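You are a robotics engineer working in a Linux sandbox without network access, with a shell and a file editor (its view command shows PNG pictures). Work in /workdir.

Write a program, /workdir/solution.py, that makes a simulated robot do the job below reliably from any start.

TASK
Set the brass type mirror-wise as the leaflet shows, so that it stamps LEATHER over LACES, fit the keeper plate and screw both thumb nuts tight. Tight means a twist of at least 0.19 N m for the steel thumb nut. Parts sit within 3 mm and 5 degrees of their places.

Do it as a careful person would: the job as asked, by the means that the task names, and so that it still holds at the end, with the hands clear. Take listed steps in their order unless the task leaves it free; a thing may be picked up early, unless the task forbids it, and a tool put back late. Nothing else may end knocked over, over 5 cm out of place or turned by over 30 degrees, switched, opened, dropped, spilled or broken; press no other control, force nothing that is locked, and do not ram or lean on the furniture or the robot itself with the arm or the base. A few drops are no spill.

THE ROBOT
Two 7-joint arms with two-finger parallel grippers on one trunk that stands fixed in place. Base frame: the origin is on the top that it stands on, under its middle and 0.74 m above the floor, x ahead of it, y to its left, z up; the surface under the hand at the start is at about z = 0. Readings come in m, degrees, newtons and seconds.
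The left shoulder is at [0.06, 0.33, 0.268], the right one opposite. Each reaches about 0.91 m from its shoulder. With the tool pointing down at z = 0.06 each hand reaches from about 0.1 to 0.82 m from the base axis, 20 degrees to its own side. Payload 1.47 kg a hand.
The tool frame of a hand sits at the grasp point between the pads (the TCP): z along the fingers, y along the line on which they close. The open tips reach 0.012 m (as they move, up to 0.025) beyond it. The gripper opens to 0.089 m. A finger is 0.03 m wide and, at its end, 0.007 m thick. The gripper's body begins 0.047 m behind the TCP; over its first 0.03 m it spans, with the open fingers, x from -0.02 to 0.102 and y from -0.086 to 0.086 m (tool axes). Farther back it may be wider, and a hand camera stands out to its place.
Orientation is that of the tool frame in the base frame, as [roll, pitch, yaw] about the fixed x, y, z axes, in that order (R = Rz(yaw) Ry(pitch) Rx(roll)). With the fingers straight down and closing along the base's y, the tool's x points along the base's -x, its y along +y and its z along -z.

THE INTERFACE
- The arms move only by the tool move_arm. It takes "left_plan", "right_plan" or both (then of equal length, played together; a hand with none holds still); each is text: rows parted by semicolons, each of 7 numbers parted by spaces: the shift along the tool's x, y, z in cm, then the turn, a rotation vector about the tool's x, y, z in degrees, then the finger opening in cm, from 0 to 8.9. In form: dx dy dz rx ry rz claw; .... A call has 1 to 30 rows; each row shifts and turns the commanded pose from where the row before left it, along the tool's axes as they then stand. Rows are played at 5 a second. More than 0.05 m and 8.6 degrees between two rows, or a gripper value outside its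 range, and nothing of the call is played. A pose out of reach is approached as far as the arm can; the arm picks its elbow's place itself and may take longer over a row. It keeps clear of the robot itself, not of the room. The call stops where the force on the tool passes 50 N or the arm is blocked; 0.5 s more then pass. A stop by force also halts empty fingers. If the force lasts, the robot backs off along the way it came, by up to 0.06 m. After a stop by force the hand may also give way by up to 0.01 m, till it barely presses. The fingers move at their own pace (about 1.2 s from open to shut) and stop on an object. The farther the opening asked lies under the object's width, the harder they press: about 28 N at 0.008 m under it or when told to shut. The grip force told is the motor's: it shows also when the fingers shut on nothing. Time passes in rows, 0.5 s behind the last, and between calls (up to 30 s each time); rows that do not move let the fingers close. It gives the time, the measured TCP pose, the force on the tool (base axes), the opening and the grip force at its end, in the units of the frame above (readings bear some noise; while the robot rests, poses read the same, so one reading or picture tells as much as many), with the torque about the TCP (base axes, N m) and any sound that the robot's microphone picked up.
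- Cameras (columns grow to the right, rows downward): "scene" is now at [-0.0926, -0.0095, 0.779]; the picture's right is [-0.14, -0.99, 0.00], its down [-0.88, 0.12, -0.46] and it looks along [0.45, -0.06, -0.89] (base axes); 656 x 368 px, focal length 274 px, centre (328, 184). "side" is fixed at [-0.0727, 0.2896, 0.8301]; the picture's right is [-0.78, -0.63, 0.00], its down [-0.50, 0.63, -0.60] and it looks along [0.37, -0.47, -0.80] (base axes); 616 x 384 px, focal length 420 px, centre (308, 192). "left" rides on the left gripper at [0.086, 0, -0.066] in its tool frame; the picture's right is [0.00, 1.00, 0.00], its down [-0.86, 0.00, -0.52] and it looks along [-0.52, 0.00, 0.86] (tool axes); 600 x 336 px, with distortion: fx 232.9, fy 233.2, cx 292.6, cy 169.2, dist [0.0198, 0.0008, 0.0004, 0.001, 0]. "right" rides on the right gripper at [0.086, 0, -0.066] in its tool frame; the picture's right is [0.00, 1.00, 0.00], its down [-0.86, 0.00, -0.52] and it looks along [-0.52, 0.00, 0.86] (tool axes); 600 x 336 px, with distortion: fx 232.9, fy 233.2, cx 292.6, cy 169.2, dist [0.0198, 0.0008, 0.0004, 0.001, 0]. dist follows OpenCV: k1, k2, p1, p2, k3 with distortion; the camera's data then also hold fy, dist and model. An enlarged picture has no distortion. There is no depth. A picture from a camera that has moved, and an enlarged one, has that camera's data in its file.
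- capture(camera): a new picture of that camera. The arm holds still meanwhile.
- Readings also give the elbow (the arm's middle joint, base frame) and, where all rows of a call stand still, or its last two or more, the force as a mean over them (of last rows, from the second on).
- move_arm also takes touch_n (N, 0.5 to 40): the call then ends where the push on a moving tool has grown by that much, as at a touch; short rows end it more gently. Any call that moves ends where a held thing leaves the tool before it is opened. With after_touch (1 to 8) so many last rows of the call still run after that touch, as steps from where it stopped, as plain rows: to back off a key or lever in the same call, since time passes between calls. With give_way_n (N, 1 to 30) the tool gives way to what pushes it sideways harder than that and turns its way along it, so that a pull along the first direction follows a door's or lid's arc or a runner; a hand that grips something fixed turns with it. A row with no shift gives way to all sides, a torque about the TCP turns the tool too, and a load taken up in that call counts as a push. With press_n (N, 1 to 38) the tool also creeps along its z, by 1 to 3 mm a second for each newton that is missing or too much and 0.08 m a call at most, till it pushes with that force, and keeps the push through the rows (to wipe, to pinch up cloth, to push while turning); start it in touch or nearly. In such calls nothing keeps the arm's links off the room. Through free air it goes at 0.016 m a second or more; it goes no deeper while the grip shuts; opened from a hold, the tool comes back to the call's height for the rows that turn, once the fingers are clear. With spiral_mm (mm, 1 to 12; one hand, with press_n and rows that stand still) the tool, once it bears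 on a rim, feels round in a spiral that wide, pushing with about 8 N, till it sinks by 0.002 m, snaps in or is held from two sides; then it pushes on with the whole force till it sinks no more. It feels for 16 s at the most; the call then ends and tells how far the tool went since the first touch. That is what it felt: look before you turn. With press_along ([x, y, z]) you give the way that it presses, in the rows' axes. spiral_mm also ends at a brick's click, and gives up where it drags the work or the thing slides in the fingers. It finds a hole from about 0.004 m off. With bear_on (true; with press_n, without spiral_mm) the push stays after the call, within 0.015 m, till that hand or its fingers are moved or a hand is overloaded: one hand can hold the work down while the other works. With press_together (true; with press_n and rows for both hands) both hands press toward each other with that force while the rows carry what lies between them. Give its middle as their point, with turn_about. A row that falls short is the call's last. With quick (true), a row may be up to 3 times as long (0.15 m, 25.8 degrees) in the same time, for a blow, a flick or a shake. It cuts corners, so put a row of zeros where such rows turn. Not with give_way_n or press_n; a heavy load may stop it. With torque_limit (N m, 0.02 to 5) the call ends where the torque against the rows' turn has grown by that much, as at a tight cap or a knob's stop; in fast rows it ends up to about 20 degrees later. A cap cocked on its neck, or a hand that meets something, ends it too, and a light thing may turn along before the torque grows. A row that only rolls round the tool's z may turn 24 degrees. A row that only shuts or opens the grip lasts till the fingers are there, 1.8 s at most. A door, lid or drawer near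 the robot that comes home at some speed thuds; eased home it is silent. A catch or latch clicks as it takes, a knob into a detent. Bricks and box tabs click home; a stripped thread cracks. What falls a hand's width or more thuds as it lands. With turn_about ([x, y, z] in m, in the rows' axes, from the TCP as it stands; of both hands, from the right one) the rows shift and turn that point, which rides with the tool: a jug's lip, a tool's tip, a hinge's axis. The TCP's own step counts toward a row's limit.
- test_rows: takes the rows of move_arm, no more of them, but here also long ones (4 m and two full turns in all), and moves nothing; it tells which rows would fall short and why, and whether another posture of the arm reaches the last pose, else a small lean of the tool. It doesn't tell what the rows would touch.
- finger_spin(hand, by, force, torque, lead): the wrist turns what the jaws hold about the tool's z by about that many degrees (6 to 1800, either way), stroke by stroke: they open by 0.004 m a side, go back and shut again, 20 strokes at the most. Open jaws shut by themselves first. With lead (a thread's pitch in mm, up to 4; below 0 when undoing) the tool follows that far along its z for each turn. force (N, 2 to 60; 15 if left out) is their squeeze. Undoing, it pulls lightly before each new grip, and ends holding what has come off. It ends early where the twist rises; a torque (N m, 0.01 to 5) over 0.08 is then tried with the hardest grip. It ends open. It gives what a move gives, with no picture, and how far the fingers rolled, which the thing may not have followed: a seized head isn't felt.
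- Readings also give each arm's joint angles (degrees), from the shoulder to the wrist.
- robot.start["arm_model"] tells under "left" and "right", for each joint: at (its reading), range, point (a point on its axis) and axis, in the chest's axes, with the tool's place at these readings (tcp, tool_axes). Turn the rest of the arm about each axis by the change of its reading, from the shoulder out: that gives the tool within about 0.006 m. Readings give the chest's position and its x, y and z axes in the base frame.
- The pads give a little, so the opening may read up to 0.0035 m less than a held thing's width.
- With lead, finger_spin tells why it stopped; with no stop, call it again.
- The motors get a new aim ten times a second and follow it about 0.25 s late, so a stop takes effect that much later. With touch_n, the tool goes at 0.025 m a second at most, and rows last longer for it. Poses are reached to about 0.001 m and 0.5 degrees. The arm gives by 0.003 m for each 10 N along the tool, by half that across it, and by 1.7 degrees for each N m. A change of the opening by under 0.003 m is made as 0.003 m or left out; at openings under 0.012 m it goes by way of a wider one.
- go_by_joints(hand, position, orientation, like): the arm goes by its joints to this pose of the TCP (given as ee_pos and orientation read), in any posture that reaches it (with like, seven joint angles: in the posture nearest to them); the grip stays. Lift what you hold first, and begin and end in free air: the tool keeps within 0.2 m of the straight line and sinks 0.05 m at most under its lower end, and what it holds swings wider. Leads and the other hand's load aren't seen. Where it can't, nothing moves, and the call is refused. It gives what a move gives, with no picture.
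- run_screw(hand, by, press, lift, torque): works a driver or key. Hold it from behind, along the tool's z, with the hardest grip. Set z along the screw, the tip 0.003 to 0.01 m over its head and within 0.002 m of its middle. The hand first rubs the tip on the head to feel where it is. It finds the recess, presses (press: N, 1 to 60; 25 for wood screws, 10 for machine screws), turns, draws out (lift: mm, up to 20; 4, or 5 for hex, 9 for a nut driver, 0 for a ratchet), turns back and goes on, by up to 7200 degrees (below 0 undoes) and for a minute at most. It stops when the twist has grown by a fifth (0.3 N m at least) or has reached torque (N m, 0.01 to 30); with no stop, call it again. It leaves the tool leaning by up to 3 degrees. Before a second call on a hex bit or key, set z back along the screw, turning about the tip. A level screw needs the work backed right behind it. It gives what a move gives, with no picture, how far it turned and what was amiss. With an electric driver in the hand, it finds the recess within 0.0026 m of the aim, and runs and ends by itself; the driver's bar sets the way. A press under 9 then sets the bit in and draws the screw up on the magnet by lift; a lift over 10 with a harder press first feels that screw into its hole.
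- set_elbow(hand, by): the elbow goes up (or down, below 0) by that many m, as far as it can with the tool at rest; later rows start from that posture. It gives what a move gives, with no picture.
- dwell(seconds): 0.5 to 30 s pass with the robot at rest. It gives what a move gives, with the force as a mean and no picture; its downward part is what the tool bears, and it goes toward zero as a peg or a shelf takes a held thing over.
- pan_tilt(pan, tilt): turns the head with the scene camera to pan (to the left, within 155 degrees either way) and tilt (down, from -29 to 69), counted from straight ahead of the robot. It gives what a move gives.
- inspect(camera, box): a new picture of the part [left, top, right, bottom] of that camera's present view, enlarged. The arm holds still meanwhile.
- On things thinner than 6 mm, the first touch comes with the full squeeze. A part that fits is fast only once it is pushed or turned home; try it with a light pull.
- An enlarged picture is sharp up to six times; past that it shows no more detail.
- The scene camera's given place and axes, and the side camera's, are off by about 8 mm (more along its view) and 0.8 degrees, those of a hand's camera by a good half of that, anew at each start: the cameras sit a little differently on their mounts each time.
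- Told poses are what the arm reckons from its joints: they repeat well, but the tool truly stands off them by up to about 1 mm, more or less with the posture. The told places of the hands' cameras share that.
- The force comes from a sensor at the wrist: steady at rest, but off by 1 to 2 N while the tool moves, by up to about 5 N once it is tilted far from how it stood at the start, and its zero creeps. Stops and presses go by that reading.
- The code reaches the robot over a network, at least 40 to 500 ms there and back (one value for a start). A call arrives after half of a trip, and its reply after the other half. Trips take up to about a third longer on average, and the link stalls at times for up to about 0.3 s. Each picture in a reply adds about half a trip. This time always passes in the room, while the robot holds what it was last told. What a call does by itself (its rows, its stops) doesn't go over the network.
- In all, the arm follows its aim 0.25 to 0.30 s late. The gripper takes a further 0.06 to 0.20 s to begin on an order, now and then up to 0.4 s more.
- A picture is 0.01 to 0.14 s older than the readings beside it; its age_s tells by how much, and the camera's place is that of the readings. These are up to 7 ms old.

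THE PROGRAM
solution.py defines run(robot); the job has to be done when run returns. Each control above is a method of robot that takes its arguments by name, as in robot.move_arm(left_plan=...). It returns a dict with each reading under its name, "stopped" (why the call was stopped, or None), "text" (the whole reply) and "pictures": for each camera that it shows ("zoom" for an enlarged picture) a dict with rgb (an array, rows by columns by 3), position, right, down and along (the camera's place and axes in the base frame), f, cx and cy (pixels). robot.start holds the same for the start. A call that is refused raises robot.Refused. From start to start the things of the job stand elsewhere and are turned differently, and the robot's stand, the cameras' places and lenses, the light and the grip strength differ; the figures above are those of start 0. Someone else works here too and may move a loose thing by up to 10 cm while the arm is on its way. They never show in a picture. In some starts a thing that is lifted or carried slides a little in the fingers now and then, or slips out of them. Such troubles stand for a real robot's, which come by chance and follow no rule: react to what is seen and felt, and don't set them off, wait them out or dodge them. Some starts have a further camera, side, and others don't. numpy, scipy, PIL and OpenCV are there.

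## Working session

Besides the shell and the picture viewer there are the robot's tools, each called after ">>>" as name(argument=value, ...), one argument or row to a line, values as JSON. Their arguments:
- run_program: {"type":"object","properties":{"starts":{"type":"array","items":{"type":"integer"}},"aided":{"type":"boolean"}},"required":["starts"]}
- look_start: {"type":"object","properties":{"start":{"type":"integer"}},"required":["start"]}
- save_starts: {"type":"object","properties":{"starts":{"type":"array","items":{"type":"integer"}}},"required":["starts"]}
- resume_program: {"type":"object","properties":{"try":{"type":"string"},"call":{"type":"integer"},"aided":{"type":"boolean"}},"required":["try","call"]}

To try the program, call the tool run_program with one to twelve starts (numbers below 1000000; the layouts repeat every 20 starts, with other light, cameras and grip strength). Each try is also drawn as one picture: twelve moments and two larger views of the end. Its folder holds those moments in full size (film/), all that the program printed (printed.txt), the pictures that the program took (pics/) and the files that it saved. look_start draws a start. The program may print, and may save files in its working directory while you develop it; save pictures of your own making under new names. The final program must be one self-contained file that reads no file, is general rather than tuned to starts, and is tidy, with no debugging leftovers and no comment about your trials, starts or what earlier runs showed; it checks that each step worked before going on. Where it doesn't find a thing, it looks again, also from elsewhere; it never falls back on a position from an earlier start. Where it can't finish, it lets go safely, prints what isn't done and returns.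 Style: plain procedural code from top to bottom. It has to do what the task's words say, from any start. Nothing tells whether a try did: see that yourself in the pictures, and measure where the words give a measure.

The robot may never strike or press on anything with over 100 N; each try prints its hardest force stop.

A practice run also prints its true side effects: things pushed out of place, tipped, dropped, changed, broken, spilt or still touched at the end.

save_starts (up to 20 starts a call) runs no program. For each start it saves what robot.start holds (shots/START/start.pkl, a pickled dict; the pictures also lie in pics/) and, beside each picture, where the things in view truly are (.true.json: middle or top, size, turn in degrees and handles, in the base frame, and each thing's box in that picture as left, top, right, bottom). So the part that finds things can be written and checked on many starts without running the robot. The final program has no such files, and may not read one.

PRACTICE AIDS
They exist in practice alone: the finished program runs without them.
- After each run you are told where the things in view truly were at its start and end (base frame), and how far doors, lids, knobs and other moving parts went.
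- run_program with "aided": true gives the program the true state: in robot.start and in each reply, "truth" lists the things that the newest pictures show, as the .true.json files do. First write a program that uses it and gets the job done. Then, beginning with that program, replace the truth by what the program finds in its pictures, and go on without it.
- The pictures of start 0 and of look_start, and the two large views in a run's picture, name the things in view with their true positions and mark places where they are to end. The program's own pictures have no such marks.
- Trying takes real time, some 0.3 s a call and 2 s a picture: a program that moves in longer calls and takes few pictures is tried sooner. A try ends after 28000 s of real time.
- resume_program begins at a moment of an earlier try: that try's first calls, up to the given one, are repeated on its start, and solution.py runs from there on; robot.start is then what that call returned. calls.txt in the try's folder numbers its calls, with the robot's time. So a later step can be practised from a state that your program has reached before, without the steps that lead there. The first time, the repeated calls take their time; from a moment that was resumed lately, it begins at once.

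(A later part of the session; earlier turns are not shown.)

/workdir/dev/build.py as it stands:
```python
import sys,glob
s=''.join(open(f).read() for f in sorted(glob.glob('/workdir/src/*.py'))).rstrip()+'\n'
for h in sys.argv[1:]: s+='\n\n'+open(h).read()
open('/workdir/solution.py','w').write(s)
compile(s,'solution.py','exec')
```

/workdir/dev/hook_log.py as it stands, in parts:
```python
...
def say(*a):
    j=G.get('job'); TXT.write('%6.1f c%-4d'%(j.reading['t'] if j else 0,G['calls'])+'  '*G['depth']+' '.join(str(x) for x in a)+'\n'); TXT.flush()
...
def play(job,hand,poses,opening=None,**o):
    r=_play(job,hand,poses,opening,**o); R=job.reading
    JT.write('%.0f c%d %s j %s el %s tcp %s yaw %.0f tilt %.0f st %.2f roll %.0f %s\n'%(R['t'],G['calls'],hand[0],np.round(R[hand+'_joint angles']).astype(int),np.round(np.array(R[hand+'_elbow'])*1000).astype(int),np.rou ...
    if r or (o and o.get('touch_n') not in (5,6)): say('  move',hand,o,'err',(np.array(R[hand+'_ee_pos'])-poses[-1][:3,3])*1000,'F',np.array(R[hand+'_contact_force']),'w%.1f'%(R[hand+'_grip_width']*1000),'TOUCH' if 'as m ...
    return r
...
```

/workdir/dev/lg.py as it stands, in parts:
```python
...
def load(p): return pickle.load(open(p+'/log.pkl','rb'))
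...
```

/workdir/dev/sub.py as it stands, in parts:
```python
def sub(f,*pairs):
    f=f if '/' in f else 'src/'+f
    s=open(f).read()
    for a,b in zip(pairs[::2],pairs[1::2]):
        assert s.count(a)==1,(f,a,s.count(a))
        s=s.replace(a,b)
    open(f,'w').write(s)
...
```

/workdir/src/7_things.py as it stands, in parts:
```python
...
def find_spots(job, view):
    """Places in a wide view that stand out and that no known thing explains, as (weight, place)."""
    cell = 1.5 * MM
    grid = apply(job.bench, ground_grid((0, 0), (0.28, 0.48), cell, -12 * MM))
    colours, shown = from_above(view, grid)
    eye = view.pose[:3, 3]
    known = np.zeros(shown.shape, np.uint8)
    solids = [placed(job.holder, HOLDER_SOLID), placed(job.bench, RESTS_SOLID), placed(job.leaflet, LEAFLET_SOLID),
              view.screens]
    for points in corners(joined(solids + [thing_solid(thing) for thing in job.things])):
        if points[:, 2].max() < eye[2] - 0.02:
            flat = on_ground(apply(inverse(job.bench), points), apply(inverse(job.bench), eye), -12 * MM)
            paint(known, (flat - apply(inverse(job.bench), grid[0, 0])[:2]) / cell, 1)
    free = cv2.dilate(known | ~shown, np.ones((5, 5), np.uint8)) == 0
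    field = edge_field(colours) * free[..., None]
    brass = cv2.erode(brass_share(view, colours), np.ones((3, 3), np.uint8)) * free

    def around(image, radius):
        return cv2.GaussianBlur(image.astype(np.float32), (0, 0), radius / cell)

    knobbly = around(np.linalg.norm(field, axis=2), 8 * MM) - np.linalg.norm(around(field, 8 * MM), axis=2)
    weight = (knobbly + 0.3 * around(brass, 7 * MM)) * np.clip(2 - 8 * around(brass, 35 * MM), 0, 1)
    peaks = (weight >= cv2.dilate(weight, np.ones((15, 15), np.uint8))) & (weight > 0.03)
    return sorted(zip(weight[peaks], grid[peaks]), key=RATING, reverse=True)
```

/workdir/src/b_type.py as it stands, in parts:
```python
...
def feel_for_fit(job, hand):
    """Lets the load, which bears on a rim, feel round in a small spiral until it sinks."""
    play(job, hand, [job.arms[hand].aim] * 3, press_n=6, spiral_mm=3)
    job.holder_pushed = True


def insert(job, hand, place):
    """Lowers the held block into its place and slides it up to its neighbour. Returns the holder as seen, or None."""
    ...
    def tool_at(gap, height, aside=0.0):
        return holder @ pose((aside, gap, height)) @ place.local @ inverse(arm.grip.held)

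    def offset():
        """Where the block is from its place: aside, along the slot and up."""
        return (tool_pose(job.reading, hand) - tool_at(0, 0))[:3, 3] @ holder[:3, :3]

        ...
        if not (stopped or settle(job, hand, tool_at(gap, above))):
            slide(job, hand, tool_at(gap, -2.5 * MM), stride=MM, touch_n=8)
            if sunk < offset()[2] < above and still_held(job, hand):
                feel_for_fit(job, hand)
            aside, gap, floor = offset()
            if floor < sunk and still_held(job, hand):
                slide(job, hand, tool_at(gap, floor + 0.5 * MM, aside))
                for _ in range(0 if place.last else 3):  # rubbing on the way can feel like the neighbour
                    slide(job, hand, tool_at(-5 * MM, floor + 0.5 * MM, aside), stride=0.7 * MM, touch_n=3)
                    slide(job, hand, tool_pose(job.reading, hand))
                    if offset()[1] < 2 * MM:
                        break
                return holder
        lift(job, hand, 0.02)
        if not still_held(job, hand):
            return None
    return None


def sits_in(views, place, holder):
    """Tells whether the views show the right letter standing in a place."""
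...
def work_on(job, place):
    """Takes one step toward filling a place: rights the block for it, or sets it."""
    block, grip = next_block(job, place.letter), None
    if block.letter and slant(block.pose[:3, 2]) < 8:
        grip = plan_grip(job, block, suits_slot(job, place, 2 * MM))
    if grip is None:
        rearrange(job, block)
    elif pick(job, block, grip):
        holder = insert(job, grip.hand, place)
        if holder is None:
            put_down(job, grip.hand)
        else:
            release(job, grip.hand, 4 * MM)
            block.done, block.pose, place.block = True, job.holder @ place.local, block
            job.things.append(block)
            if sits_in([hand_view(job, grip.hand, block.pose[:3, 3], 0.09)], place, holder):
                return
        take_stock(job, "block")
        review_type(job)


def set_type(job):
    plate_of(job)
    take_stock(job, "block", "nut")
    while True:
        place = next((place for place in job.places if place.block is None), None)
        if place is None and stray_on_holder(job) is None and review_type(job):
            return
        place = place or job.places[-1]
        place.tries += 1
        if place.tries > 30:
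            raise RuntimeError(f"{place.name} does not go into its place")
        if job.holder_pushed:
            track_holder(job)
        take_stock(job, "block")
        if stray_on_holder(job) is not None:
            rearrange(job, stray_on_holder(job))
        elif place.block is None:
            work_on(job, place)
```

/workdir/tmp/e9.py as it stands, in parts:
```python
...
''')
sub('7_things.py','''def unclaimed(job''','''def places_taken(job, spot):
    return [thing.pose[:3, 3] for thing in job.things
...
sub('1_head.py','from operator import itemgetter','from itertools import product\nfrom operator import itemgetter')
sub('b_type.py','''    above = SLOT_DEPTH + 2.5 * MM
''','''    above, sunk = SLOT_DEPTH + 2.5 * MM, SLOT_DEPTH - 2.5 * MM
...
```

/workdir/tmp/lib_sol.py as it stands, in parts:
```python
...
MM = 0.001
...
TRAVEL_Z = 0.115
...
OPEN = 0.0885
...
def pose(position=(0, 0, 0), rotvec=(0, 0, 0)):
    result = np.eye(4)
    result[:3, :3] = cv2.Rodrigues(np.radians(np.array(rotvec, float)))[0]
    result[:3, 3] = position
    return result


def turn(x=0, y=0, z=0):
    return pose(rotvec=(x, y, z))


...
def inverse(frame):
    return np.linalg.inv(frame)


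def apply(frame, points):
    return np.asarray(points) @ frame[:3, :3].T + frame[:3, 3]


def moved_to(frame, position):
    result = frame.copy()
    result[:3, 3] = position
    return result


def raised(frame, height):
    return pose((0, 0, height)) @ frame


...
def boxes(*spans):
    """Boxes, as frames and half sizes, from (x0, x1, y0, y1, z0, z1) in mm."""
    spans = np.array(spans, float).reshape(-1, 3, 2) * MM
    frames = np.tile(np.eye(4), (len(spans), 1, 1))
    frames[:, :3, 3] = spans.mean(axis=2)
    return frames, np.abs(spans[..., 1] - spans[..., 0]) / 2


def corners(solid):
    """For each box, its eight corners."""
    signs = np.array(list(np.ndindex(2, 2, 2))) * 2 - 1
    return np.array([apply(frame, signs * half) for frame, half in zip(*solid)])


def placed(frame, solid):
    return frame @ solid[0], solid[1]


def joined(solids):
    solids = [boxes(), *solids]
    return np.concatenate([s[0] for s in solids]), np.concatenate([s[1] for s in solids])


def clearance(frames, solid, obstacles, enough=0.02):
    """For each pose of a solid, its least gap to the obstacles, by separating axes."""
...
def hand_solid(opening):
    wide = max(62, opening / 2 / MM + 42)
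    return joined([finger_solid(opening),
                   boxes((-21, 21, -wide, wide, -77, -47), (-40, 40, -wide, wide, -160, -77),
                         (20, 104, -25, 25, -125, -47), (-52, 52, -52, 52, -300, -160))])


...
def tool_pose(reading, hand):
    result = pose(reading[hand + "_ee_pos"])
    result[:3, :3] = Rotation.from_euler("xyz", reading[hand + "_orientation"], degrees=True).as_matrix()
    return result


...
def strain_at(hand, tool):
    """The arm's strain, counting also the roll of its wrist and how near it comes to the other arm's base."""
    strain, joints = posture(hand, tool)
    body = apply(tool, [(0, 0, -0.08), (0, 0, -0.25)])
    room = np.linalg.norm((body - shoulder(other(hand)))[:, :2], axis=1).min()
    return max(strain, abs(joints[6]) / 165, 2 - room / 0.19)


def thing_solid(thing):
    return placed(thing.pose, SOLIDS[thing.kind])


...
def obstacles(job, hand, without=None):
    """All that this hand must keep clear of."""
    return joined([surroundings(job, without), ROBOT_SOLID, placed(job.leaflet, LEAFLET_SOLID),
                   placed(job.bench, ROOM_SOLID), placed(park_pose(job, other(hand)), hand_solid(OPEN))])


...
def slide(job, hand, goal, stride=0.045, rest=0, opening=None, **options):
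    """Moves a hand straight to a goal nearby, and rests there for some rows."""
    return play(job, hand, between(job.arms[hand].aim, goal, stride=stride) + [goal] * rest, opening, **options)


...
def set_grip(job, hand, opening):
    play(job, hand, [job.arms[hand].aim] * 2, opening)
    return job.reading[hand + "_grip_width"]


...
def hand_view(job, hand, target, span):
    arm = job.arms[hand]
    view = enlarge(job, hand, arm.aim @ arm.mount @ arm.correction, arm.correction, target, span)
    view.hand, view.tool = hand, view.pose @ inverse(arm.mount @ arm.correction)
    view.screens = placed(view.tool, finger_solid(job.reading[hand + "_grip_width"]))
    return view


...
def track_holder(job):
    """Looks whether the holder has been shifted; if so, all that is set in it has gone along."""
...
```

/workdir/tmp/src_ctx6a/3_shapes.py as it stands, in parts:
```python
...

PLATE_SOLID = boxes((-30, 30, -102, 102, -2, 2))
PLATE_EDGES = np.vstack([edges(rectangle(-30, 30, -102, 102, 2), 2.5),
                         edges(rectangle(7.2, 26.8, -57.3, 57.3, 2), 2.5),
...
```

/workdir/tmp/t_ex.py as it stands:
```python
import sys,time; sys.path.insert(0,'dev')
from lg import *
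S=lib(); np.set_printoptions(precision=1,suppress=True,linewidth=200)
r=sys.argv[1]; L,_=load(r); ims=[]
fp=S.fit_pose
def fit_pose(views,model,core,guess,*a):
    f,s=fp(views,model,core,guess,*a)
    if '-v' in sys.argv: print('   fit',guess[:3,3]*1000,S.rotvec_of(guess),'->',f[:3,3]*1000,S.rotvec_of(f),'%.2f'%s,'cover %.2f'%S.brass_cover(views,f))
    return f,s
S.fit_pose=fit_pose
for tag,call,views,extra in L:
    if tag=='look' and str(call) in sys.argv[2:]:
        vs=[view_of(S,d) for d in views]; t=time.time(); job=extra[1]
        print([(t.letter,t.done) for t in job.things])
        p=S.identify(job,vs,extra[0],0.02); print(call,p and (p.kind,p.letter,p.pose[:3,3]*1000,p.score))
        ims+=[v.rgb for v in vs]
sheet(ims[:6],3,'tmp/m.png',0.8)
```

View /workdir/tmp/m.png

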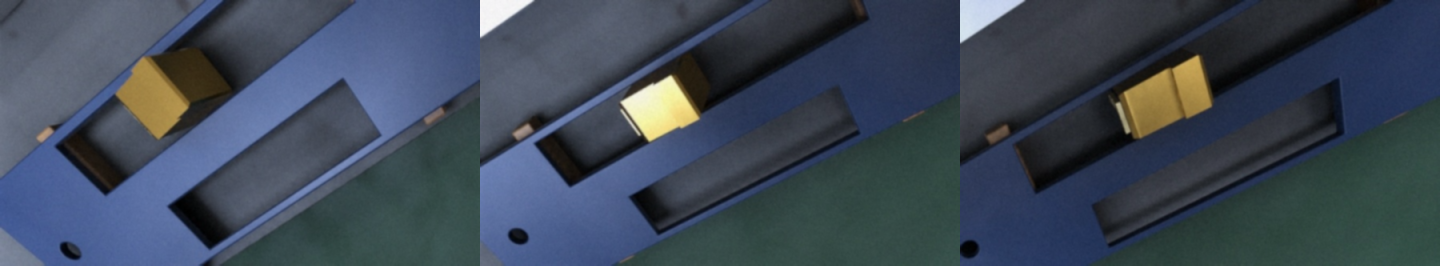

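```bash
cd /workdir && grep -n "PLATE_SOLID\|holder_pushed" src/*.py | cut -c1-150 && cat > tmp/e10.py <<'EOF'
import sys,re,glob; sys.path.insert(0,'dev')
from sub import *
sub('3_shapes.py','''PLATE_SOLID = boxes((-30, 30, -102, 102, -2, 2))
''','''PLATE_SOLID = boxes((-30, -26.8, -102, 102, -2, 2), (-7.2, 7.2, -102, 102, -2, 2), (26.8, 30, -102, 102, -2, 2),
                    (7.2, 26.8, 57.3, 102, -2, 2), (7.2, 26.8, -102, -57.3, -2, 2),
                    (-26.8, -7.2, 41.3, 102, -2, 2), (-26.8, -7.2, -102, -41.3, -2, 2))
''')
sub('7_things.py','''              view.screens]
''','''              view.screens] + [placed(t.pose, boxes((-30, 30, -102, 102, -2, 2))) for t in job.things if t.kind == "plate"]
''')
sub('7_things.py','''              view.screens] + [placed(t.pose, boxes((-30, 30, -102, 102, -2, 2))) for t in job.things if t.kind == "plate"]
    for points in corners(joined(solids + [thing_solid(thing) for thing in job.things])):
''','''              view.screens]
    solids += [placed(t.pose, PLATE_HULL) if t.kind == "plate" else thing_solid(t) for t in job.things]
    for points in corners(joined(solids)):
''')
sub('3_shapes.py','PLATE_EDGES = ','PLATE_HULL = boxes((-30, 30, -102, 102, -2, 2))\nPLATE_EDGES = ')
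sub('b_type.py','''        if job.holder_pushed:
            track_holder(job)
''','',
'''                    slide(job, hand, tool_at(-5 * MM, floor + 0.5 * MM, aside), stride=0.7 * MM, touch_n=3)
                    slide(job, hand, tool_pose(job.reading, hand))
                    if offset()[1] < 2 * MM:
                        break
                return holder
''','''                    slide(job, hand, tool_at(-5 * MM, floor + 0.5 * MM, aside), stride=0.7 * MM, touch_n=3)
                    slide(job, hand, tool_pose(job.reading, hand))
                    if offset()[1] < 2 * MM:
                        break
                job.holder_pushed |= bool(abs(offset()[1]) > 2.7 * MM)
                return holder
''',
'''            if sits_in([hand_view(job, grip.hand, block.pose[:3, 3], 0.09)], place, holder):
''','''            view = hand_view(job, grip.hand, block.pose[:3, 3], 0.09)
            if not job.holder_pushed and sits_in([view], place, holder):
''')
for f in glob.glob('src/*.py'):
    s=open(f).read(); open(f,'w').write(s.replace('holder_pushed','holder_in_doubt'))
EOF
python3 tmp/e10.py && python3 dev/build.py && python3 tmp/t_ex.py runs/026_start230 836 827 855 | grep -v "^\[" && grep -h "= sight_holder" runs/02[56]*/log.txt | sed 's/.*sup //' | awk '{print $1}' | sort -n | head -20 | tr '\n' ' '
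```

```text
src/3_shapes.py:103:PLATE_SOLID = boxes((-30, 30, -102, 102, -2, 2))
src/3_shapes.py:114:SOLIDS = {"block": BLOCK_SOLID, "nut": NUT_SOLID, "plate": PLATE_SOLID}
src/3_shapes.py:115:HULLS = {"block": boxes((-8, 8, -9, 9, -12.2, 12.2)), "nut": boxes((-12, 12, -12, 12, -5, 5)), "plate": PLATE_SOLID}
src/6_setup.py:6:                 holder=None, holder_pushed=False, bench=None, leaflet=None,
src/8_stock.py:163:    job.holder_pushed = False
src/b_type.py:29:    job.holder_pushed = True
src/b_type.py:156:        if job.holder_pushed:
src/c_plate.py:59:        if job.holder_pushed:
src/d_nuts.py:112:        job.holder_pushed = True
src/d_nuts.py:119:        if job.holder_pushed:
827 None
836 ('block', None, array([263.1, -19. ,  24.5]), np.float32(1.1023319))
855 None
0.51 0.67 0.69 0.71 0.74 0.76 0.77 0.81 0.81 0.82 0.84 0.85 0.86 0.87 0.87 0.88 0.88 0.88 0.88 0.90 
```

```bash
cd /workdir && cat > dev/hook_fault2.py <<'EOF'
import random
_cross0=cross; RND=random.Random(); FAULT={'block':0.33,'nut':0.45,'plate':0.3}; NF={'block':0,'nut':0,'plate':0}; MAXF={'block':7,'nut':3,'plate':1}
def cross(job,hand,goal,opening=None):
    arm=job.arms[hand]
    if arm.load is None or RND.random()>FAULT[arm.load.kind] or NF[arm.load.kind]>=MAXF[arm.load.kind]: return _cross0(job,hand,goal,opening)
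    kind=arm.load.kind; NF[kind]+=1; u=RND.random(); U=RND.uniform
    if kind=='plate': p=(U(-.1,0),U(-.03,.03))
    elif u<.45 and kind=='block': p=(U(-.125,-.075),U(-.06,.06))
    elif u<.8: p=(U(-.06,.04),U(-.11,.11))
    else: p=(U(.04,.15),U(-.2,.2))
    p=apply(job.bench,(*p,0)); p[2]=TRAVEL_Z if kind!='plate' else goal[2,3]
    for k in range(20):
        g=moved_to(turn(z=U(-180,180) if kind!='plate' else U(-15,15))@goal,p)
        if strain_at(hand,g)<.9 and clearance([g],hand_solid(OPEN),obstacles(job,hand))[0]>.015: break
    else: g=raised(arm.aim,0.03)
    _cross0(job,hand,g)
    say('FAULT drop',kind,apply(inverse(job.holder),arm.aim[:3,3])*1000)
    set_grip(job,hand,arm.grip.width+0.012); play(job,hand,[arm.aim]*2); set_grip(job,hand,arm.grip.width-0.008)
    return 'it left the tool'
EOF
python3 dev/build.py dev/hook_fault2.py dev/hook_log.py
```

```text
(no output)
```

>>> run_program(
  starts=[250,248,245,240,259,255],
  aided=true,
)

```text
start 250: the program ran to its end; ended at 3234 s after 1963 calls; force stops 0; side effects: none; picture: runs/027_start250/film.png
truly, at the start (base frame, m): type holder middle [0.386, -0.028, 0.029], turned -89.0 degrees; letter l block middle [0.389, -0.188, 0.026], turned -89.0 degrees; letter e block middle [0.515, 0.102, 0.011], turned 94.0 degrees; letter a block middle [0.448, -0.323, 0.026], turned 41.0 degrees; letter t block middle [0.36, 0.158, 0.026], turned 58.0 degrees; letter h block middle [0.386, 0.104, 0.026], turned -36.0 degrees; letter e block middle [0.516, 0.163, 0.008], turned -12.0 degrees; letter r block middle [0.491, -0.145, 0.026], turned -68.0 degrees; letter l block middle [0.258, 0.211, 0.026], turned -80.0 degrees; letter a block middle [0.516, -0.079, 0.008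], turned -157.0 degrees; letter c block middle [0.511, -0.029, 0.008], turned 162.0 degrees; letter e block middle [0.292, -0.203, 0.026], turned 155.0 degrees; letter s block middle [0.406, 0.18, 0.026], turned 65.0 degrees; blue keeper plate middle [0.247, -0.029, 0.024], turned -89.0 degrees; steel thumb nut middle [0.267, 0.173, 0.019], turned -10.0 degrees; steel thumb nut middle [0.368, -0.296, 0.019], turned -114.0 degrees
truly, at the end (base frame, m): type holder middle [0.385, -0.028, 0.029], turned -90.0 degrees; letter l block middle [0.363, -0.076, 0.034], turned -90.0 degrees; letter e block middle [0.363, 0.004, 0.034], turned -90.0 degrees; letter a block middle [0.363, -0.044, 0.034], turned -90.0 degrees; letter t block middle [0.363, -0.028, 0.034], turned -90.0 degrees; letter h block middle [0.363, -0.012, 0.034], turned -90.0 degrees; letter e block middle [0.329, -0.012, 0.034], turned -90.0 degrees; letter r block middle [0.363, 0.02, 0.034], turned -90.0 degrees; letter l block middle [0.33, -0.06, 0.034], turned -90.0 degrees; letter a block middle [0.329, -0.044, 0.034], turned -90.0 degrees; letter c block middle [0.329, -0.028, 0.034], turned -90.0 degrees; letter e block middle [0.363, -0.06, 0.034], turned -90.0 degrees; letter s block middle [0.329, 0.004, 0.034], turned -89.0 degrees; blue keeper plate middle [0.346, -0.027, 0.032], turned -90.0 degrees; steel thumb nut middle [0.346, 0.06, 0.039], turned -34.0 degrees; steel thumb nut middle [0.346, -0.116, 0.039], turned 82.0 degrees
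The type is set, the keeper plate is on and both thumb nuts are tight.

start 248: the program ran to its end; ended at 5357 s after 2729 calls; force stops 0; side effects: none; picture: runs/027_start248/film.png
truly, at the start (base frame, m): type holder middle [0.389, 0.015, 0.029], turned -90.0 degrees; letter l block middle [0.494, -0.111, 0.026], turned -127.0 degrees; letter e block middle [0.508, 0.131, 0.012], turned -78.0 degrees; letter a block middle [0.349, -0.182, 0.026], turned -73.0 degrees; letter t block middle [0.3, 0.176, 0.026], turned -164.0 degrees; letter h block middle [0.426, -0.156, 0.026], turned -47.0 degrees; letter e block middle [0.39, 0.23, 0.026], turned -90.0 degrees; letter r block middle [0.464, -0.159, 0.026], turned 18.0 degrees; letter l block middle [0.347, 0.259, 0.026], turned -50.0 degrees; letter a block middle [0.39, -0.2, 0.026], turned -90.0 degrees; letter c block middle [0.409, 0.151, 0.026], turned 88.0 degrees; letter e block middle [0.454, -0.275, 0.026], turned -45.0 degrees; letter s block middle [0.512, 0.093, 0.012], turned 80.0 degrees; blue keeper plate middle [0.25, 0.015, 0.024], turned -90.0 degrees; steel thumb nut middle [0.302, 0.277, 0.019], turned 88.0 degrees; steel thumb nut middle [0.305, -0.227, 0.019], turned 17.0 degrees
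truly, at the end (base frame, m): type holder middle [0.415, 0.032, 0.029], turned -98.0 degrees; letter l block middle [0.386, -0.013, 0.034], turned -98.0 degrees; letter e block middle [0.388, 0.003, 0.034], turned -98.0 degrees; letter a block middle [0.39, 0.019, 0.034], turned -98.0 degrees; letter t block middle [0.393, 0.035, 0.034], turned -98.0 degrees; letter h block middle [0.395, 0.05, 0.034], turned -98.0 degrees; letter e block middle [0.397, 0.066, 0.034], turned -98.0 degrees; letter r block middle [0.4, 0.082, 0.034], turned -98.0 degrees; letter l block middle [0.355, 0.008, 0.034], turned -98.0 degrees; letter a block middle [0.258, 0.045, 0.026], turned -175.0 degrees; letter c block middle [0.409, 0.151, 0.026], turned 88.0 degrees; letter e block middle [0.454, -0.275, 0.026], turned -45.0 degrees; letter s block middle [0.512, 0.093, 0.012], turned 80.0 degrees; blue keeper plate middle [0.243, 0.014, 0.024], turned -86.0 degrees; steel thumb nut middle [0.302, 0.277, 0.019], turned 88.0 degrees; steel thumb nut middle [0.305, -0.227, 0.019], turned 17.0 degrees
Stopped, as no block with the letter A is to be found. Not done: setting the type, fitting the keeper plate, tightening the right thumb nut, tightening the left thumb nut.

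start 245: the program ran to its end; ended at 2244 s after 1340 calls; force stops 0; side effects: none; picture: runs/027_start245/film.png
truly, at the start (base frame, m): type holder middle [0.389, 0.015, 0.029], turned -90.0 degrees; letter l block middle [0.415, -0.154, 0.026], turned -69.0 degrees; letter e block middle [0.415, 0.225, 0.026], turned 57.0 degrees; letter a block middle [0.234, -0.133, 0.026], turned 90.0 degrees; letter t block middle [0.258, 0.226, 0.026], turned -124.0 degrees; letter h block middle [0.529, 0.132, 0.011], turned 99.0 degrees; letter e block middle [0.494, 0.041, 0.026], turned -21.0 degrees; letter r block middle [0.432, -0.116, 0.026], turned -102.0 degrees; letter l block middle [0.305, 0.296, 0.026], turned -126.0 degrees; letter a block middle [0.509, -0.202, 0.012], turned -102.0 degrees; letter c block middle [0.491, -0.021, 0.026], turned -173.0 degrees; letter e block middle [0.362, -0.246, 0.026], turned 89.0 degrees; letter s block middle [0.512, 0.182, 0.012], turned -42.0 degrees; blue keeper plate middle [0.25, 0.015, 0.024], turned -90.0 degrees; steel thumb nut middle [0.357, 0.276, 0.019], turned 116.0 degrees; steel thumb nut middle [0.433, -0.282, 0.019], turned -114.0 degrees
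truly, at the end (base frame, m): type holder middle [0.389, 0.015, 0.029], turned -90.0 degrees; letter l block middle [0.368, -0.034, 0.034], turned -90.0 degrees; letter e block middle [0.333, 0.031, 0.034], turned -90.0 degrees; letter a block middle [0.367, -0.002, 0.034], turned -90.0 degrees; letter t block middle [0.367, 0.014, 0.034], turned -90.0 degrees; letter h block middle [0.367, 0.03, 0.034], turned -90.0 degrees; letter e block middle [0.368, -0.018, 0.034], turned -90.0 degrees; letter r block middle [0.367, 0.063, 0.034], turned -90.0 degrees; letter l block middle [0.333, -0.017, 0.034], turned -90.0 degrees; letter a block middle [0.333, -0.001, 0.034], turned -90.0 degrees; letter c block middle [0.333, 0.015, 0.034], turned -90.0 degrees; letter e block middle [0.367, 0.046, 0.034], turned -90.0 degrees; letter s block middle [0.333, 0.047, 0.034], turned -90.0 degrees; blue keeper plate middle [0.378, 0.022, 0.047], turned -148.0 degrees; steel thumb nut middle [0.357, 0.276, 0.019], turned 116.0 degrees; steel thumb nut middle [0.433, -0.282, 0.019], turned -114.0 degrees
Stopped, as the keeper plate does not go on. Not done: fitting the keeper plate, tightening the right thumb nut, tightening the left thumb nut.

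start 240: the program ran to its end; ended at 2826 s after 1414 calls; force stops 0; side effects: none; picture: runs/027_start240/film.png
truly, at the start (base frame, m): type holder middle [0.339, -0.035, 0.029], turned -90.0 degrees; letter l block middle [0.475, -0.017, 0.011], turned -85.0 degrees; letter e block middle [0.354, 0.164, 0.026], turned 150.0 degrees; letter a block middle [0.263, -0.234, 0.026], turned 61.0 degrees; letter t block middle [0.214, 0.131, 0.026], turned -136.0 degrees; letter h block middle [0.456, -0.093, 0.012], turned -15.0 degrees; letter e block middle [0.459, 0.088, 0.012], turned -25.0 degrees; letter r block middle [0.357, -0.196, 0.026], turned 64.0 degrees; letter l block middle [0.215, 0.247, 0.026], turned 60.0 degrees; letter a block middle [0.328, -0.241, 0.026], turned -13.0 degrees; letter c block middle [0.46, 0.151, 0.012], turned 28.0 degrees; letter e block middle [0.304, -0.286, 0.026], turned -170.0 degrees; letter s block middle [0.443, 0.046, 0.026], turned 72.0 degrees; blue keeper plate middle [0.2, -0.035, 0.024], turned -90.0 degrees; steel thumb nut middle [0.266, 0.224, 0.019], turned -47.0 degrees; steel thumb nut middle [0.361, -0.305, 0.019], turned -8.0 degrees
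truly, at the end (base frame, m): type holder middle [0.34, -0.035, 0.029], turned -90.0 degrees; letter l block middle [0.284, -0.068, 0.034], turned -90.0 degrees; letter e block middle [0.318, -0.004, 0.034], turned -90.0 degrees; letter a block middle [0.318, -0.052, 0.034], turned -90.0 degrees; letter t block middle [0.318, -0.036, 0.034], turned -90.0 degrees; letter h block middle [0.318, -0.02, 0.034], turned -90.0 degrees; letter e block middle [0.318, -0.068, 0.034], turned -90.0 degrees; letter r block middle [0.318, 0.012, 0.034], turned -90.0 degrees; letter l block middle [0.318, -0.084, 0.034], turned -90.0 degrees; letter a block middle [0.284, -0.051, 0.034], turned -90.0 degrees; letter c block middle [0.284, -0.035, 0.034], turned -90.0 degrees; letter e block middle [0.284, -0.019, 0.034], turned -90.0 degrees; letter s block middle [0.283, -0.003, 0.034], turned -90.0 degrees; blue keeper plate middle [0.263, -0.035, 0.033], turned -90.0 degrees; steel thumb nut middle [0.266, 0.224, 0.019], turned -47.0 degrees; steel thumb nut middle [0.361, -0.305, 0.019], turned -8.0 degrees
Stopped, as the keeper plate does not go on. Not done: fitting the keeper plate, tightening the right thumb nut, tightening the left thumb nut.

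start 259: the program ran to its end; ended at 10039 s after 4812 calls; force stops 0; side effects: none; picture: runs/027_start259/film.png
truly, at the start (base frame, m): type holder middle [0.387, 0.027, 0.029], turned -90.0 degrees; letter l block middle [0.517, -0.093, 0.008], turned -46.0 degrees; letter e block middle [0.372, 0.227, 0.026], turned -152.0 degrees; letter a block middle [0.272, -0.112, 0.026], turned 18.0 degrees; letter t block middle [0.285, 0.287, 0.026], turned 127.0 degrees; letter h block middle [0.513, 0.019, 0.012], turned -86.0 degrees; letter e block middle [0.524, 0.142, 0.008], turned -2.0 degrees; letter r block middle [0.449, -0.151, 0.026], turned 7.0 degrees; letter l block middle [0.278, 0.228, 0.026], turned -121.0 degrees; letter a block middle [0.522, -0.037, 0.008], turned -54.0 degrees; letter c block middle [0.388, 0.187, 0.026], turned -90.0 degrees; letter e block middle [0.445, -0.234, 0.026], turned -117.0 degrees; letter s block middle [0.448, 0.187, 0.026], turned -90.0 degrees; blue keeper plate middle [0.248, 0.027, 0.024], turned -90.0 degrees; steel thumb nut middle [0.326, 0.188, 0.019], turned 134.0 degrees; steel thumb nut middle [0.357, -0.231, 0.019], turned -124.0 degrees
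truly, at the end (base frame, m): type holder middle [0.387, 0.027, 0.029], turned -90.0 degrees; letter l block middle [0.284, -0.01, 0.022], turned 178.0 degrees; letter e block middle [0.365, -0.006, 0.034], turned -90.0 degrees; letter a block middle [0.365, 0.01, 0.034], turned -90.0 degrees; letter t block middle [0.365, 0.026, 0.034], turned -90.0 degrees; letter h block middle [0.365, 0.042, 0.034], turned -90.0 degrees; letter e block middle [0.399, 0.253, 0.026], turned 60.0 degrees; letter r block middle [0.365, 0.075, 0.034], turned -90.0 degrees; letter l block middle [0.365, -0.022, 0.034], turned -90.0 degrees; letter a block middle [0.368, -0.168, 0.026], turned -150.0 degrees; letter c block middle [0.388, 0.187, 0.026], turned -90.0 degrees; letter e block middle [0.365, 0.058, 0.034], turned -90.0 degrees; letter s block middle [0.448, 0.187, 0.026], turned -90.0 degrees; blue keeper plate middle [0.243, 0.027, 0.024], turned -93.0 degrees; steel thumb nut middle [0.326, 0.188, 0.019], turned 134.0 degrees; steel thumb nut middle [0.357, -0.231, 0.019], turned -124.0 degrees
Stopped, as no block with the letter L is to be found. Not done: setting the type, fitting the keeper plate, tightening the right thumb nut, tightening the left thumb nut.

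start 255: the program ran to its end; ended at 2942 s after 1573 calls; force stops 0; side effects: none; picture: runs/027_start255/film.png
truly, at the start (base frame, m): type holder middle [0.389, -0.071, 0.029], turned -91.0 degrees; letter l block middle [0.481, -0.28, 0.026], turned -144.0 degrees; letter e block middle [0.537, -0.162, 0.012], turned -159.0 degrees; letter a block middle [0.358, -0.31, 0.026], turned -10.0 degrees; letter t block middle [0.269, 0.087, 0.026], turned 177.0 degrees; letter h block middle [0.53, -0.048, 0.011], turned 115.0 degrees; letter e block middle [0.451, 0.119, 0.026], turned -20.0 degrees; letter r block middle [0.426, -0.201, 0.026], turned 87.0 degrees; letter l block middle [0.271, 0.164, 0.026], turned 127.0 degrees; letter a block middle [0.464, -0.216, 0.026], turned -4.0 degrees; letter c block middle [0.409, 0.086, 0.026], turned -110.0 degrees; letter e block middle [0.448, -0.327, 0.026], turned -5.0 degrees; letter s block middle [0.497, 0.133, 0.026], turned 72.0 degrees; blue keeper plate middle [0.25, -0.07, 0.024], turned -91.0 degrees; steel thumb nut middle [0.344, 0.136, 0.019], turned 128.0 degrees; steel thumb nut middle [0.218, -0.241, 0.019], turned -117.0 degrees
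truly, at the end (base frame, m): type holder middle [0.388, -0.071, 0.029], turned -90.0 degrees; letter l block middle [0.366, -0.119, 0.034], turned -90.0 degrees; letter e block middle [0.333, -0.055, 0.034], turned -90.0 degrees; letter a block middle [0.367, -0.087, 0.034], turned -90.0 degrees; letter t block middle [0.367, -0.071, 0.034], turned -90.0 degrees; letter h block middle [0.367, -0.055, 0.034], turned -90.0 degrees; letter e block middle [0.366, -0.103, 0.034], turned -90.0 degrees; letter r block middle [0.367, -0.022, 0.034], turned -90.0 degrees; letter l block middle [0.332, -0.103, 0.034], turned -90.0 degrees; letter a block middle [0.332, -0.087, 0.034], turned -90.0 degrees; letter c block middle [0.333, -0.071, 0.034], turned -90.0 degrees; letter e block middle [0.367, -0.039, 0.034], turned -90.0 degrees; letter s block middle [0.333, -0.038, 0.034], turned -90.0 degrees; blue keeper plate middle [0.349, -0.071, 0.032], turned -90.0 degrees; steel thumb nut middle [0.35, 0.018, 0.039], turned 138.0 degrees; steel thumb nut middle [0.349, -0.158, 0.039], turned -10.0 degrees
The type is set, the keeper plate is on and both thumb nuts are tight.
```

```bash
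cd /workdir; cat > dev/brief2.sh <<'EOF'
#!/bin/bash
awk -v a=$2 -v b=$3 '$1>=a && $1<=b' $1/log.txt | grep -v "sits True\|sits False . None\|'touch_n': 10\|overviews\| spin " | awk '{ if ($0 ~ /examine .* -> None/) {n++; if (n<=2) print} else { if (n>2) print "   ... " n " empty examines"; n=0; print } } END {if (n>2) print "   ... " n " empty examines"}' | sed 's/  */ /g; s/\[ /[/g' | cut -c1-${4:-140}
EOF
chmod +x dev/brief2.sh; grep -H "FAULT" runs/027*/log.txt | sed 's/runs.027_start//; s/.log.txt//; s/  */ /g' | cut -c1-80
```

```text
240: 750.2 c406 FAULT drop block [ -55.8 -100.5 85. ]
240: 960.4 c520 FAULT drop block [-119. 28. 85.]
240:1050.1 c571 FAULT drop block [23.7 77.3 85. ]
240:1165.7 c640 FAULT drop block [33.6 51.1 85. ]
240:1428.6 c796 FAULT drop block [117.3 163.4 86.5]
240:1623.3 c913 FAULT drop block [-44.8 -39.6 85. ]
240:1894.1 c1067 FAULT drop block [-125. -5.7 85. ]
240:2113.2 c1203 FAULT drop plate [-35.7 23.7 53.5]
245: 595.1 c384 FAULT drop block [-119.5 57.9 85. ]
245: 869.5 c516 FAULT drop block [71.4 82.3 85. ]
245:1040.6 c629 FAULT drop block [ 73.9 110.8 85. ]
245:1093.9 c667 FAULT drop block [-3.7 93. 85. ]
245:1191.8 c734 FAULT drop block [126.8 122. 85. ]
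245:1304.2 c816 FAULT drop block [ 125.2 -186.5 85. ]
245:1377.0 c871 FAULT drop block [-96.2 -49.3 85. ]
245:1800.4 c1156 FAULT drop plate [-21.2 -12.5 54. ]
248: 516.3 c328 FAULT drop block [-113.1 45.9 85. ]
248: 912.5 c565 FAULT drop block [-47.8 24.8 85. ]
248:1241.6 c759 FAULT drop block [-106.6 -7.3 85. ]
250: 505.7 c368 FAULT drop block [-8.4 8. 85. ]
250: 688.3 c501 FAULT drop block [-85.8 -22.3 85. ]
250: 978.9 c683 FAULT drop block [119.9 -48.2 85. ]
250:1202.1 c828 FAULT drop block [-100.1 11.7 85. ]
250:1623.3 c1108 FAULT drop block [122.2 181.1 85. ]
250:1766.4 c1209 FAULT drop block [112.2 41.4 85. ]
250:1895.8 c1307 FAULT drop block [ 0.8 -60.7 85. ]
250:2516.7 c1752 FAULT drop nut [-2.7 52.1 85. ]
255: 486.4 c314 FAULT drop block [-116.2 -57. 85. ]
255: 612.7 c395 FAULT drop block [-28.7 -56.5 85. ]
255: 748.8 c469 FAULT drop block [-88.9 5.7 85. ]
255: 910.4 c569 FAULT drop block [ 31.3 104.9 85. ]
255:1234.2 c747 FAULT drop block [ 2.3 88.3 85. ]
255:1405.7 c851 FAULT drop block [ 5.9 25.9 85. ]
255:1601.7 c952 FAULT drop block [ 17.3 -156.3 86.5]
255:2259.7 c1377 FAULT drop nut [-17.1 -7.8 85. ]
255:2357.8 c1430 FAULT drop nut [-75.4 -10.8 82. ]
259: 616.2 c413 FAULT drop block [-13.5 -40.7 85. ]
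259: 870.5 c573 FAULT drop block [-78.6 14.8 85. ]
259:1087.8 c681 FAULT drop block [-78.8 -34.7 85. ]
```

```bash
cd /workdir && dev/brief2.sh runs/027_start248 1241 2600 | head -60; echo; dev/brief2.sh runs/027_start259 1087 3000 | head -50
```

```text
1241.6 c759 FAULT drop block [-106.6 -7.3 85. ]
1246.1 c762 = cross it left the tool
1246.1 c762 LOST block [258.9 44.5 92.2]
1246.1 c762 = insert FAILED
1246.1 c762 put_down right
1256.0 c771 = examine [258.9 44.5] -> None
1317.1 c795 = examine [366.9 -35.4] -> None
 ... 36 empty examines
2297.9 c1213 review_type 
2321.8 c1220 = track_holder [26.5 23.1 0. ] [0. 0. -7.6]
2333.1 c1229 = review_type True
2394.5 c1275= examine [510.4 75. ] -> None
2435.4 c1299= examine [491.3 313.4] -> None
 ... 8 empty examines

1087.8 c681 FAULT drop block [-78.8 -34.7 85. ]
1092.1 c684 = cross it left the tool
1092.1 c684 LOST block [284.5 -8.8 94.5]
1102.0 c693 = examine [284.5 -8.8] -> None
1157.8 c715 = examine [295. -11.1] -> None
 ... 40 empty examines
2209.1 c1179work_on letter 1 of LACES
2252.8 c1202 = examine [295. -11.1] -> None
2312.0 c1224 = examine [295. -11.1] -> None
 ... 28 empty examines
```

```bash
cd /workdir && dev/brief2.sh runs/027_start245 1800 2600 | head -40; echo; dev/brief2.sh runs/027_start240 2113 3000 | head -50
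```

```text
1800.4 c1156 FAULT drop plate [-21.2 -12.5 54. ]
1804.7 c1159 = cross it left the tool
1804.7 c1159 LOST plate [328.5 4.2 66.3]
1804.7 c1159= lower_plate False
1812.7 c1166= examine_plate plate None [327.3 3.7 48. ] tilt0 yaw-13.7 s0.94
1812.7 c1166rearrange plate None [327.3 3.7 48. ] tilt0 yaw-13.7 s0.94
1812.7 c1166 drag plate None [327.3 3.7 48. ] tilt0 yaw-13.7 s0.94
1832.8 c1170 move left {'touch_n': 3} err [0.2 -0.2 6.9] F [-0.9 0.5 0.6] w0.0 TOUCH
1837.8 c1171 move left {'press_n': 4} err [-1.5 0.3 -0.2] F [-3.7 0.5 4.3] w0.0 
1844.8 c1178 = examine_plate plate None [334.1 5. 48. ] tilt0 yaw-19.5 s0.92
1844.8 c1178rearrange plate None [334.1 5. 48. ] tilt0 yaw-19.5 s0.92
1844.8 c1178 drag plate None [334.1 5. 48. ] tilt0 yaw-19.5 s0.92
1864.4 c1182 move left {'touch_n': 3} err [-0.1 -0.5 7.1] F [-0.8 0.7 0.7] w0.0 TOUCH
1869.1 c1183 move left {'press_n': 4} err [-0.7 0.3 -0.3] F [-2.8 0.3 3.2] w0.0 
1876.9 c1190 = examine_plate plate None [334.4 5.2 48. ] tilt0 yaw-19.9 s0.96
1876.9 c1190rearrange plate None [334.4 5.2 48. ] tilt0 yaw-19.9 s0.96
1876.9 c1190 drag plate None [334.4 5.2 48. ] tilt0 yaw-19.9 s0.96
1909.1 c1204 move right {'touch_n': 3} err [-0. 0.2 7.7] F [-0.1 0.2 1. ] w0.0 TOUCH
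1913.8 c1205 move right {'press_n': 4} err [0. 0.7 0. ] F [-2. 0.1 3.9] w0.0 
1923.4 c1213 = examine_plate plate None [335.7 6.9 48. ] tilt0 yaw-21.7 s0.91
1923.4 c1213rearrange plate None [335.7 6.9 48. ] tilt0 yaw-21.7 s0.91
1923.4 c1213 drag plate None [335.7 6.9 48. ] tilt0 yaw-21.7 s0.91
1943.8 c1218 move right {'touch_n': 3} err [0.2 0.2 7.6] F [-0.2 0. 1.1] w0.0 TOUCH
1948.7 c1219 move right {'press_n': 4} err [-0.4 0.3 0.1] F [-1.6 0.2 3.7] w0.0 
1956.0 c1226 = examine_plate plate None [336.6 8.8 48. ] tilt0 yaw-23.5 s0.92
1956.0 c1226rearrange plate None [336.6 8.8 48. ] tilt0 yaw-23.5 s0.92
1956.0 c1226 drag plate None [336.6 8.8 48. ] tilt0 yaw-23.5 s0.92
1975.1 c1230 move right {'touch_n': 3} err [0.5 0.2 7.7] F [0.2 -0.1 1. ] w0.0 TOUCH
1979.8 c1231 move right {'press_n': 4} err [-0.3 1. -0.2] F [-1.7 -0.1 3.5] w0.0 
1989.1 c1239 = examine_plate plate None [339.4 12.4 48. ] tilt0 yaw-28.0 s0.90
1989.1 c1239rearrange plate None [339.4 12.4 48. ] tilt0 yaw-28.0 s0.90
1989.1 c1239 drag plate None [339.4 12.4 48. ] tilt0 yaw-28.0 s0.90
2023.3 c1253 move left {'touch_n': 3} err [0.1 0.4 6.9] F [-1. 0.8 0.3] w0.0 TOUCH
2028.2 c1254 move left {'press_n': 4} err [-0.7 -0.1 0. ] F [-2.5 0.8 3.3] w0.0 
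2038.6 c1262 = examine_plate plate None [342. 15.7 48. ] tilt0 yaw-36.5 s0.95
2038.6 c1262rearrange plate None [342. 15.7 48. ] tilt0 yaw-36.5 s0.95
2038.6 c1262 drag plate None [342. 15.7 48. ] tilt0 yaw-36.5 s0.95
2061.3 c1267 move left {'touch_n': 3} err [0.5 -0.5 6.8] F [-0.8 1.1 0.7] w0.0 TOUCH
2066.2 c1268 move left {'press_n': 4} err [-0.7 0.4 0.1] F [-2.2 0.1 3.2] w0.0 
2076.0 c1276 = examine_plate plate None [350.7 22. 48. ] tilt0 yaw-46.0 s0.95

2113.2 c1203 FAULT drop plate [-35.7 23.7 53.5]
2117.8 c1206 = cross it left the tool
2117.8 c1206 LOST plate [265.3 -10.7 66.3]
2117.8 c1206= lower_plate False
2126.2 c1213= examine_plate plate None [258.9 -11.2 33.9] tilt38 yaw0.4 s0.84
2126.2 c1213rearrange plate None [258.9 -11.2 33.9] tilt38 yaw0.4 s0.84
2126.2 c1213 drag plate None [258.9 -11.2 33.9] tilt38 yaw0.4 s0.84
2168.3 c1217 move left {'touch_n': 3} err [-0.3 -0.2 10.5] F [1. 0.4 0.3] w0.0 TOUCH
2173.2 c1218 move left {'press_n': 4} err [0.1 0.4 0.1] F [1.5 -2.6 4.3] w0.0 
2182.8 c1226 = examine_plate None
2256.4 c1244= examine_plate plate None [258.8 -4. 33.9] tilt38 yaw0.6 s0.90
2256.4 c1244rearrange plate None [258.8 -4. 33.9] tilt38 yaw0.6 s0.90
2256.4 c1244 drag plate None [258.8 -4. 33.9] tilt38 yaw0.6 s0.90
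2296.3 c1248 move left {'touch_n': 3} err [-0.1 -0.7 10.7] F [1. 0.4 0.4] w0.0 TOUCH
2301.2 c1249 move left {'press_n': 4} err [0. -1.2 -0.1] F [0.5 -2.3 4.4] w0.0 
2312.1 c1257 = examine_plate plate None [259. -0.8 34.1] tilt38 yaw0.7 s0.93
2312.1 c1257rearrange plate None [259. -0.8 34.1] tilt38 yaw0.7 s0.93
2312.1 c1257 drag plate None [259. -0.8 34.1] tilt38 yaw0.7 s0.93
2366.7 c1270 move right {'touch_n': 3} err [-0.3 0.8 11.1] F [0.2 -0.1 0.3] w0.0 TOUCH
2371.6 c1271 move right {'press_n': 4} err [0.3 -0.9 -0.1] F [0.3 -2.7 4.2] w0.0 
2382.2 c1280 = examine_plate plate None [259.4 -0.1 34.1] tilt38 yaw-0.2 s0.97
2382.2 c1280rearrange plate None [259.4 -0.1 34.1] tilt38 yaw-0.2 s0.97
2382.2 c1280 drag plate None [259.4 -0.1 34.1] tilt38 yaw-0.2 s0.97
2419.5 c1284 move right {'touch_n': 3} err [0.3 0.2 11.2] F [0.2 -0.3 0.7] w0.0 TOUCH
2424.4 c1285 move right {'press_n': 4} err [0.8 0.1 -0.1] F [-0.6 1.8 3.6] w0.0 
2435.2 c1294 = examine_plate plate None [259.7 -5.9 34.3] tilt38 yaw-0.3 s0.99
2435.2 c1294rearrange plate None [259.7 -5.9 34.3] tilt38 yaw-0.3 s0.99
2435.2 c1294 drag plate None [259.7 -5.9 34.3] tilt38 yaw-0.3 s0.99
2475.4 c1298 move right {'touch_n': 3} err [-0.4 0.6 10.9] F [0.3 -0.7 0.7] w0.0 TOUCH
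2480.3 c1299 move right {'press_n': 4} err [-0.8 -0.3 0. ] F [-0.3 1.8 3.3] w0.0 
2491.3 c1308 = examine_plate plate None [259.7 -8.3 34. ] tilt38 yaw-0.4 s0.97
2491.3 c1308rearrange plate None [259.7 -8.3 34. ] tilt38 yaw-0.4 s0.97
2491.3 c1308 drag plate None [259.7 -8.3 34. ] tilt38 yaw-0.4 s0.97
2546.9 c1324 move left {'touch_n': 3} err [0.4 -0.8 10.5] F [1.6 0.2 0.6] w0.0 TOUCH
2551.9 c1325 move left {'press_n': 4} err [-0.9 0.2 -0.4] F [1.7 2.1 3.9] w0.0 
2561.5 c1333 = examine_plate plate None [259. -15.9 33.6] tilt38 yaw0.5 s0.90
2561.5 c1333rearrange plate None [259. -15.9 33.6] tilt38 yaw0.5 s0.90
2561.5 c1333 drag plate None [259. -15.9 33.6] tilt38 yaw0.5 s0.90
2597.6 c1338 move left {'touch_n': 3} err [0.1 -0.3 10.5] F [1.4 -0.1 1. ] w0.0 TOUCH
2602.5 c1339 move left {'press_n': 4} err [-0.2 1.3 -1.3] F [1.6 2.2 3.9] w0.0 
2612.2 c1347 = examine_plate plate None [263.4 -26.2 32.7] tilt34 yaw0.5 s0.97
2612.2 c1347rearrange plate None [263.4 -26.2 32.7] tilt34 yaw0.5 s0.97
2612.2 c1347 drag plate None [263.4 -26.2 32.7] tilt34 yaw0.5 s0.97
2647.1 c1360 move right {'touch_n': 3} err [0.6 -0.2 10.9] F [0.1 -0.6 1.1] w0.0 TOUCH
2652.0 c1361 move right {'press_n': 4} err [0.8 1.9 -0.1] F [-1.5 2.2 5.1] w0.0 
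2665.1 c1369 = examine_plate plate None [263.8 -34.4 33.3] tilt35 yaw-0.3 s0.97
2665.1 c1369rearrange plate None [263.8 -34.4 33.3] tilt35 yaw-0.3 s0.97
2665.1 c1369 drag plate None [263.8 -34.4 33.3] tilt35 yaw-0.3 s0.97
2708.0 c1374 move right {'touch_n': 3} err [-0.2 0.8 10.2] F [0.1 -0.5 1.4] w0.0 TOUCH
2712.9 c1375 move right {'press_n': 4} err [-1.2 -0.7 -4.4] F [-2.1 1.3 2.4] w0.0 
```

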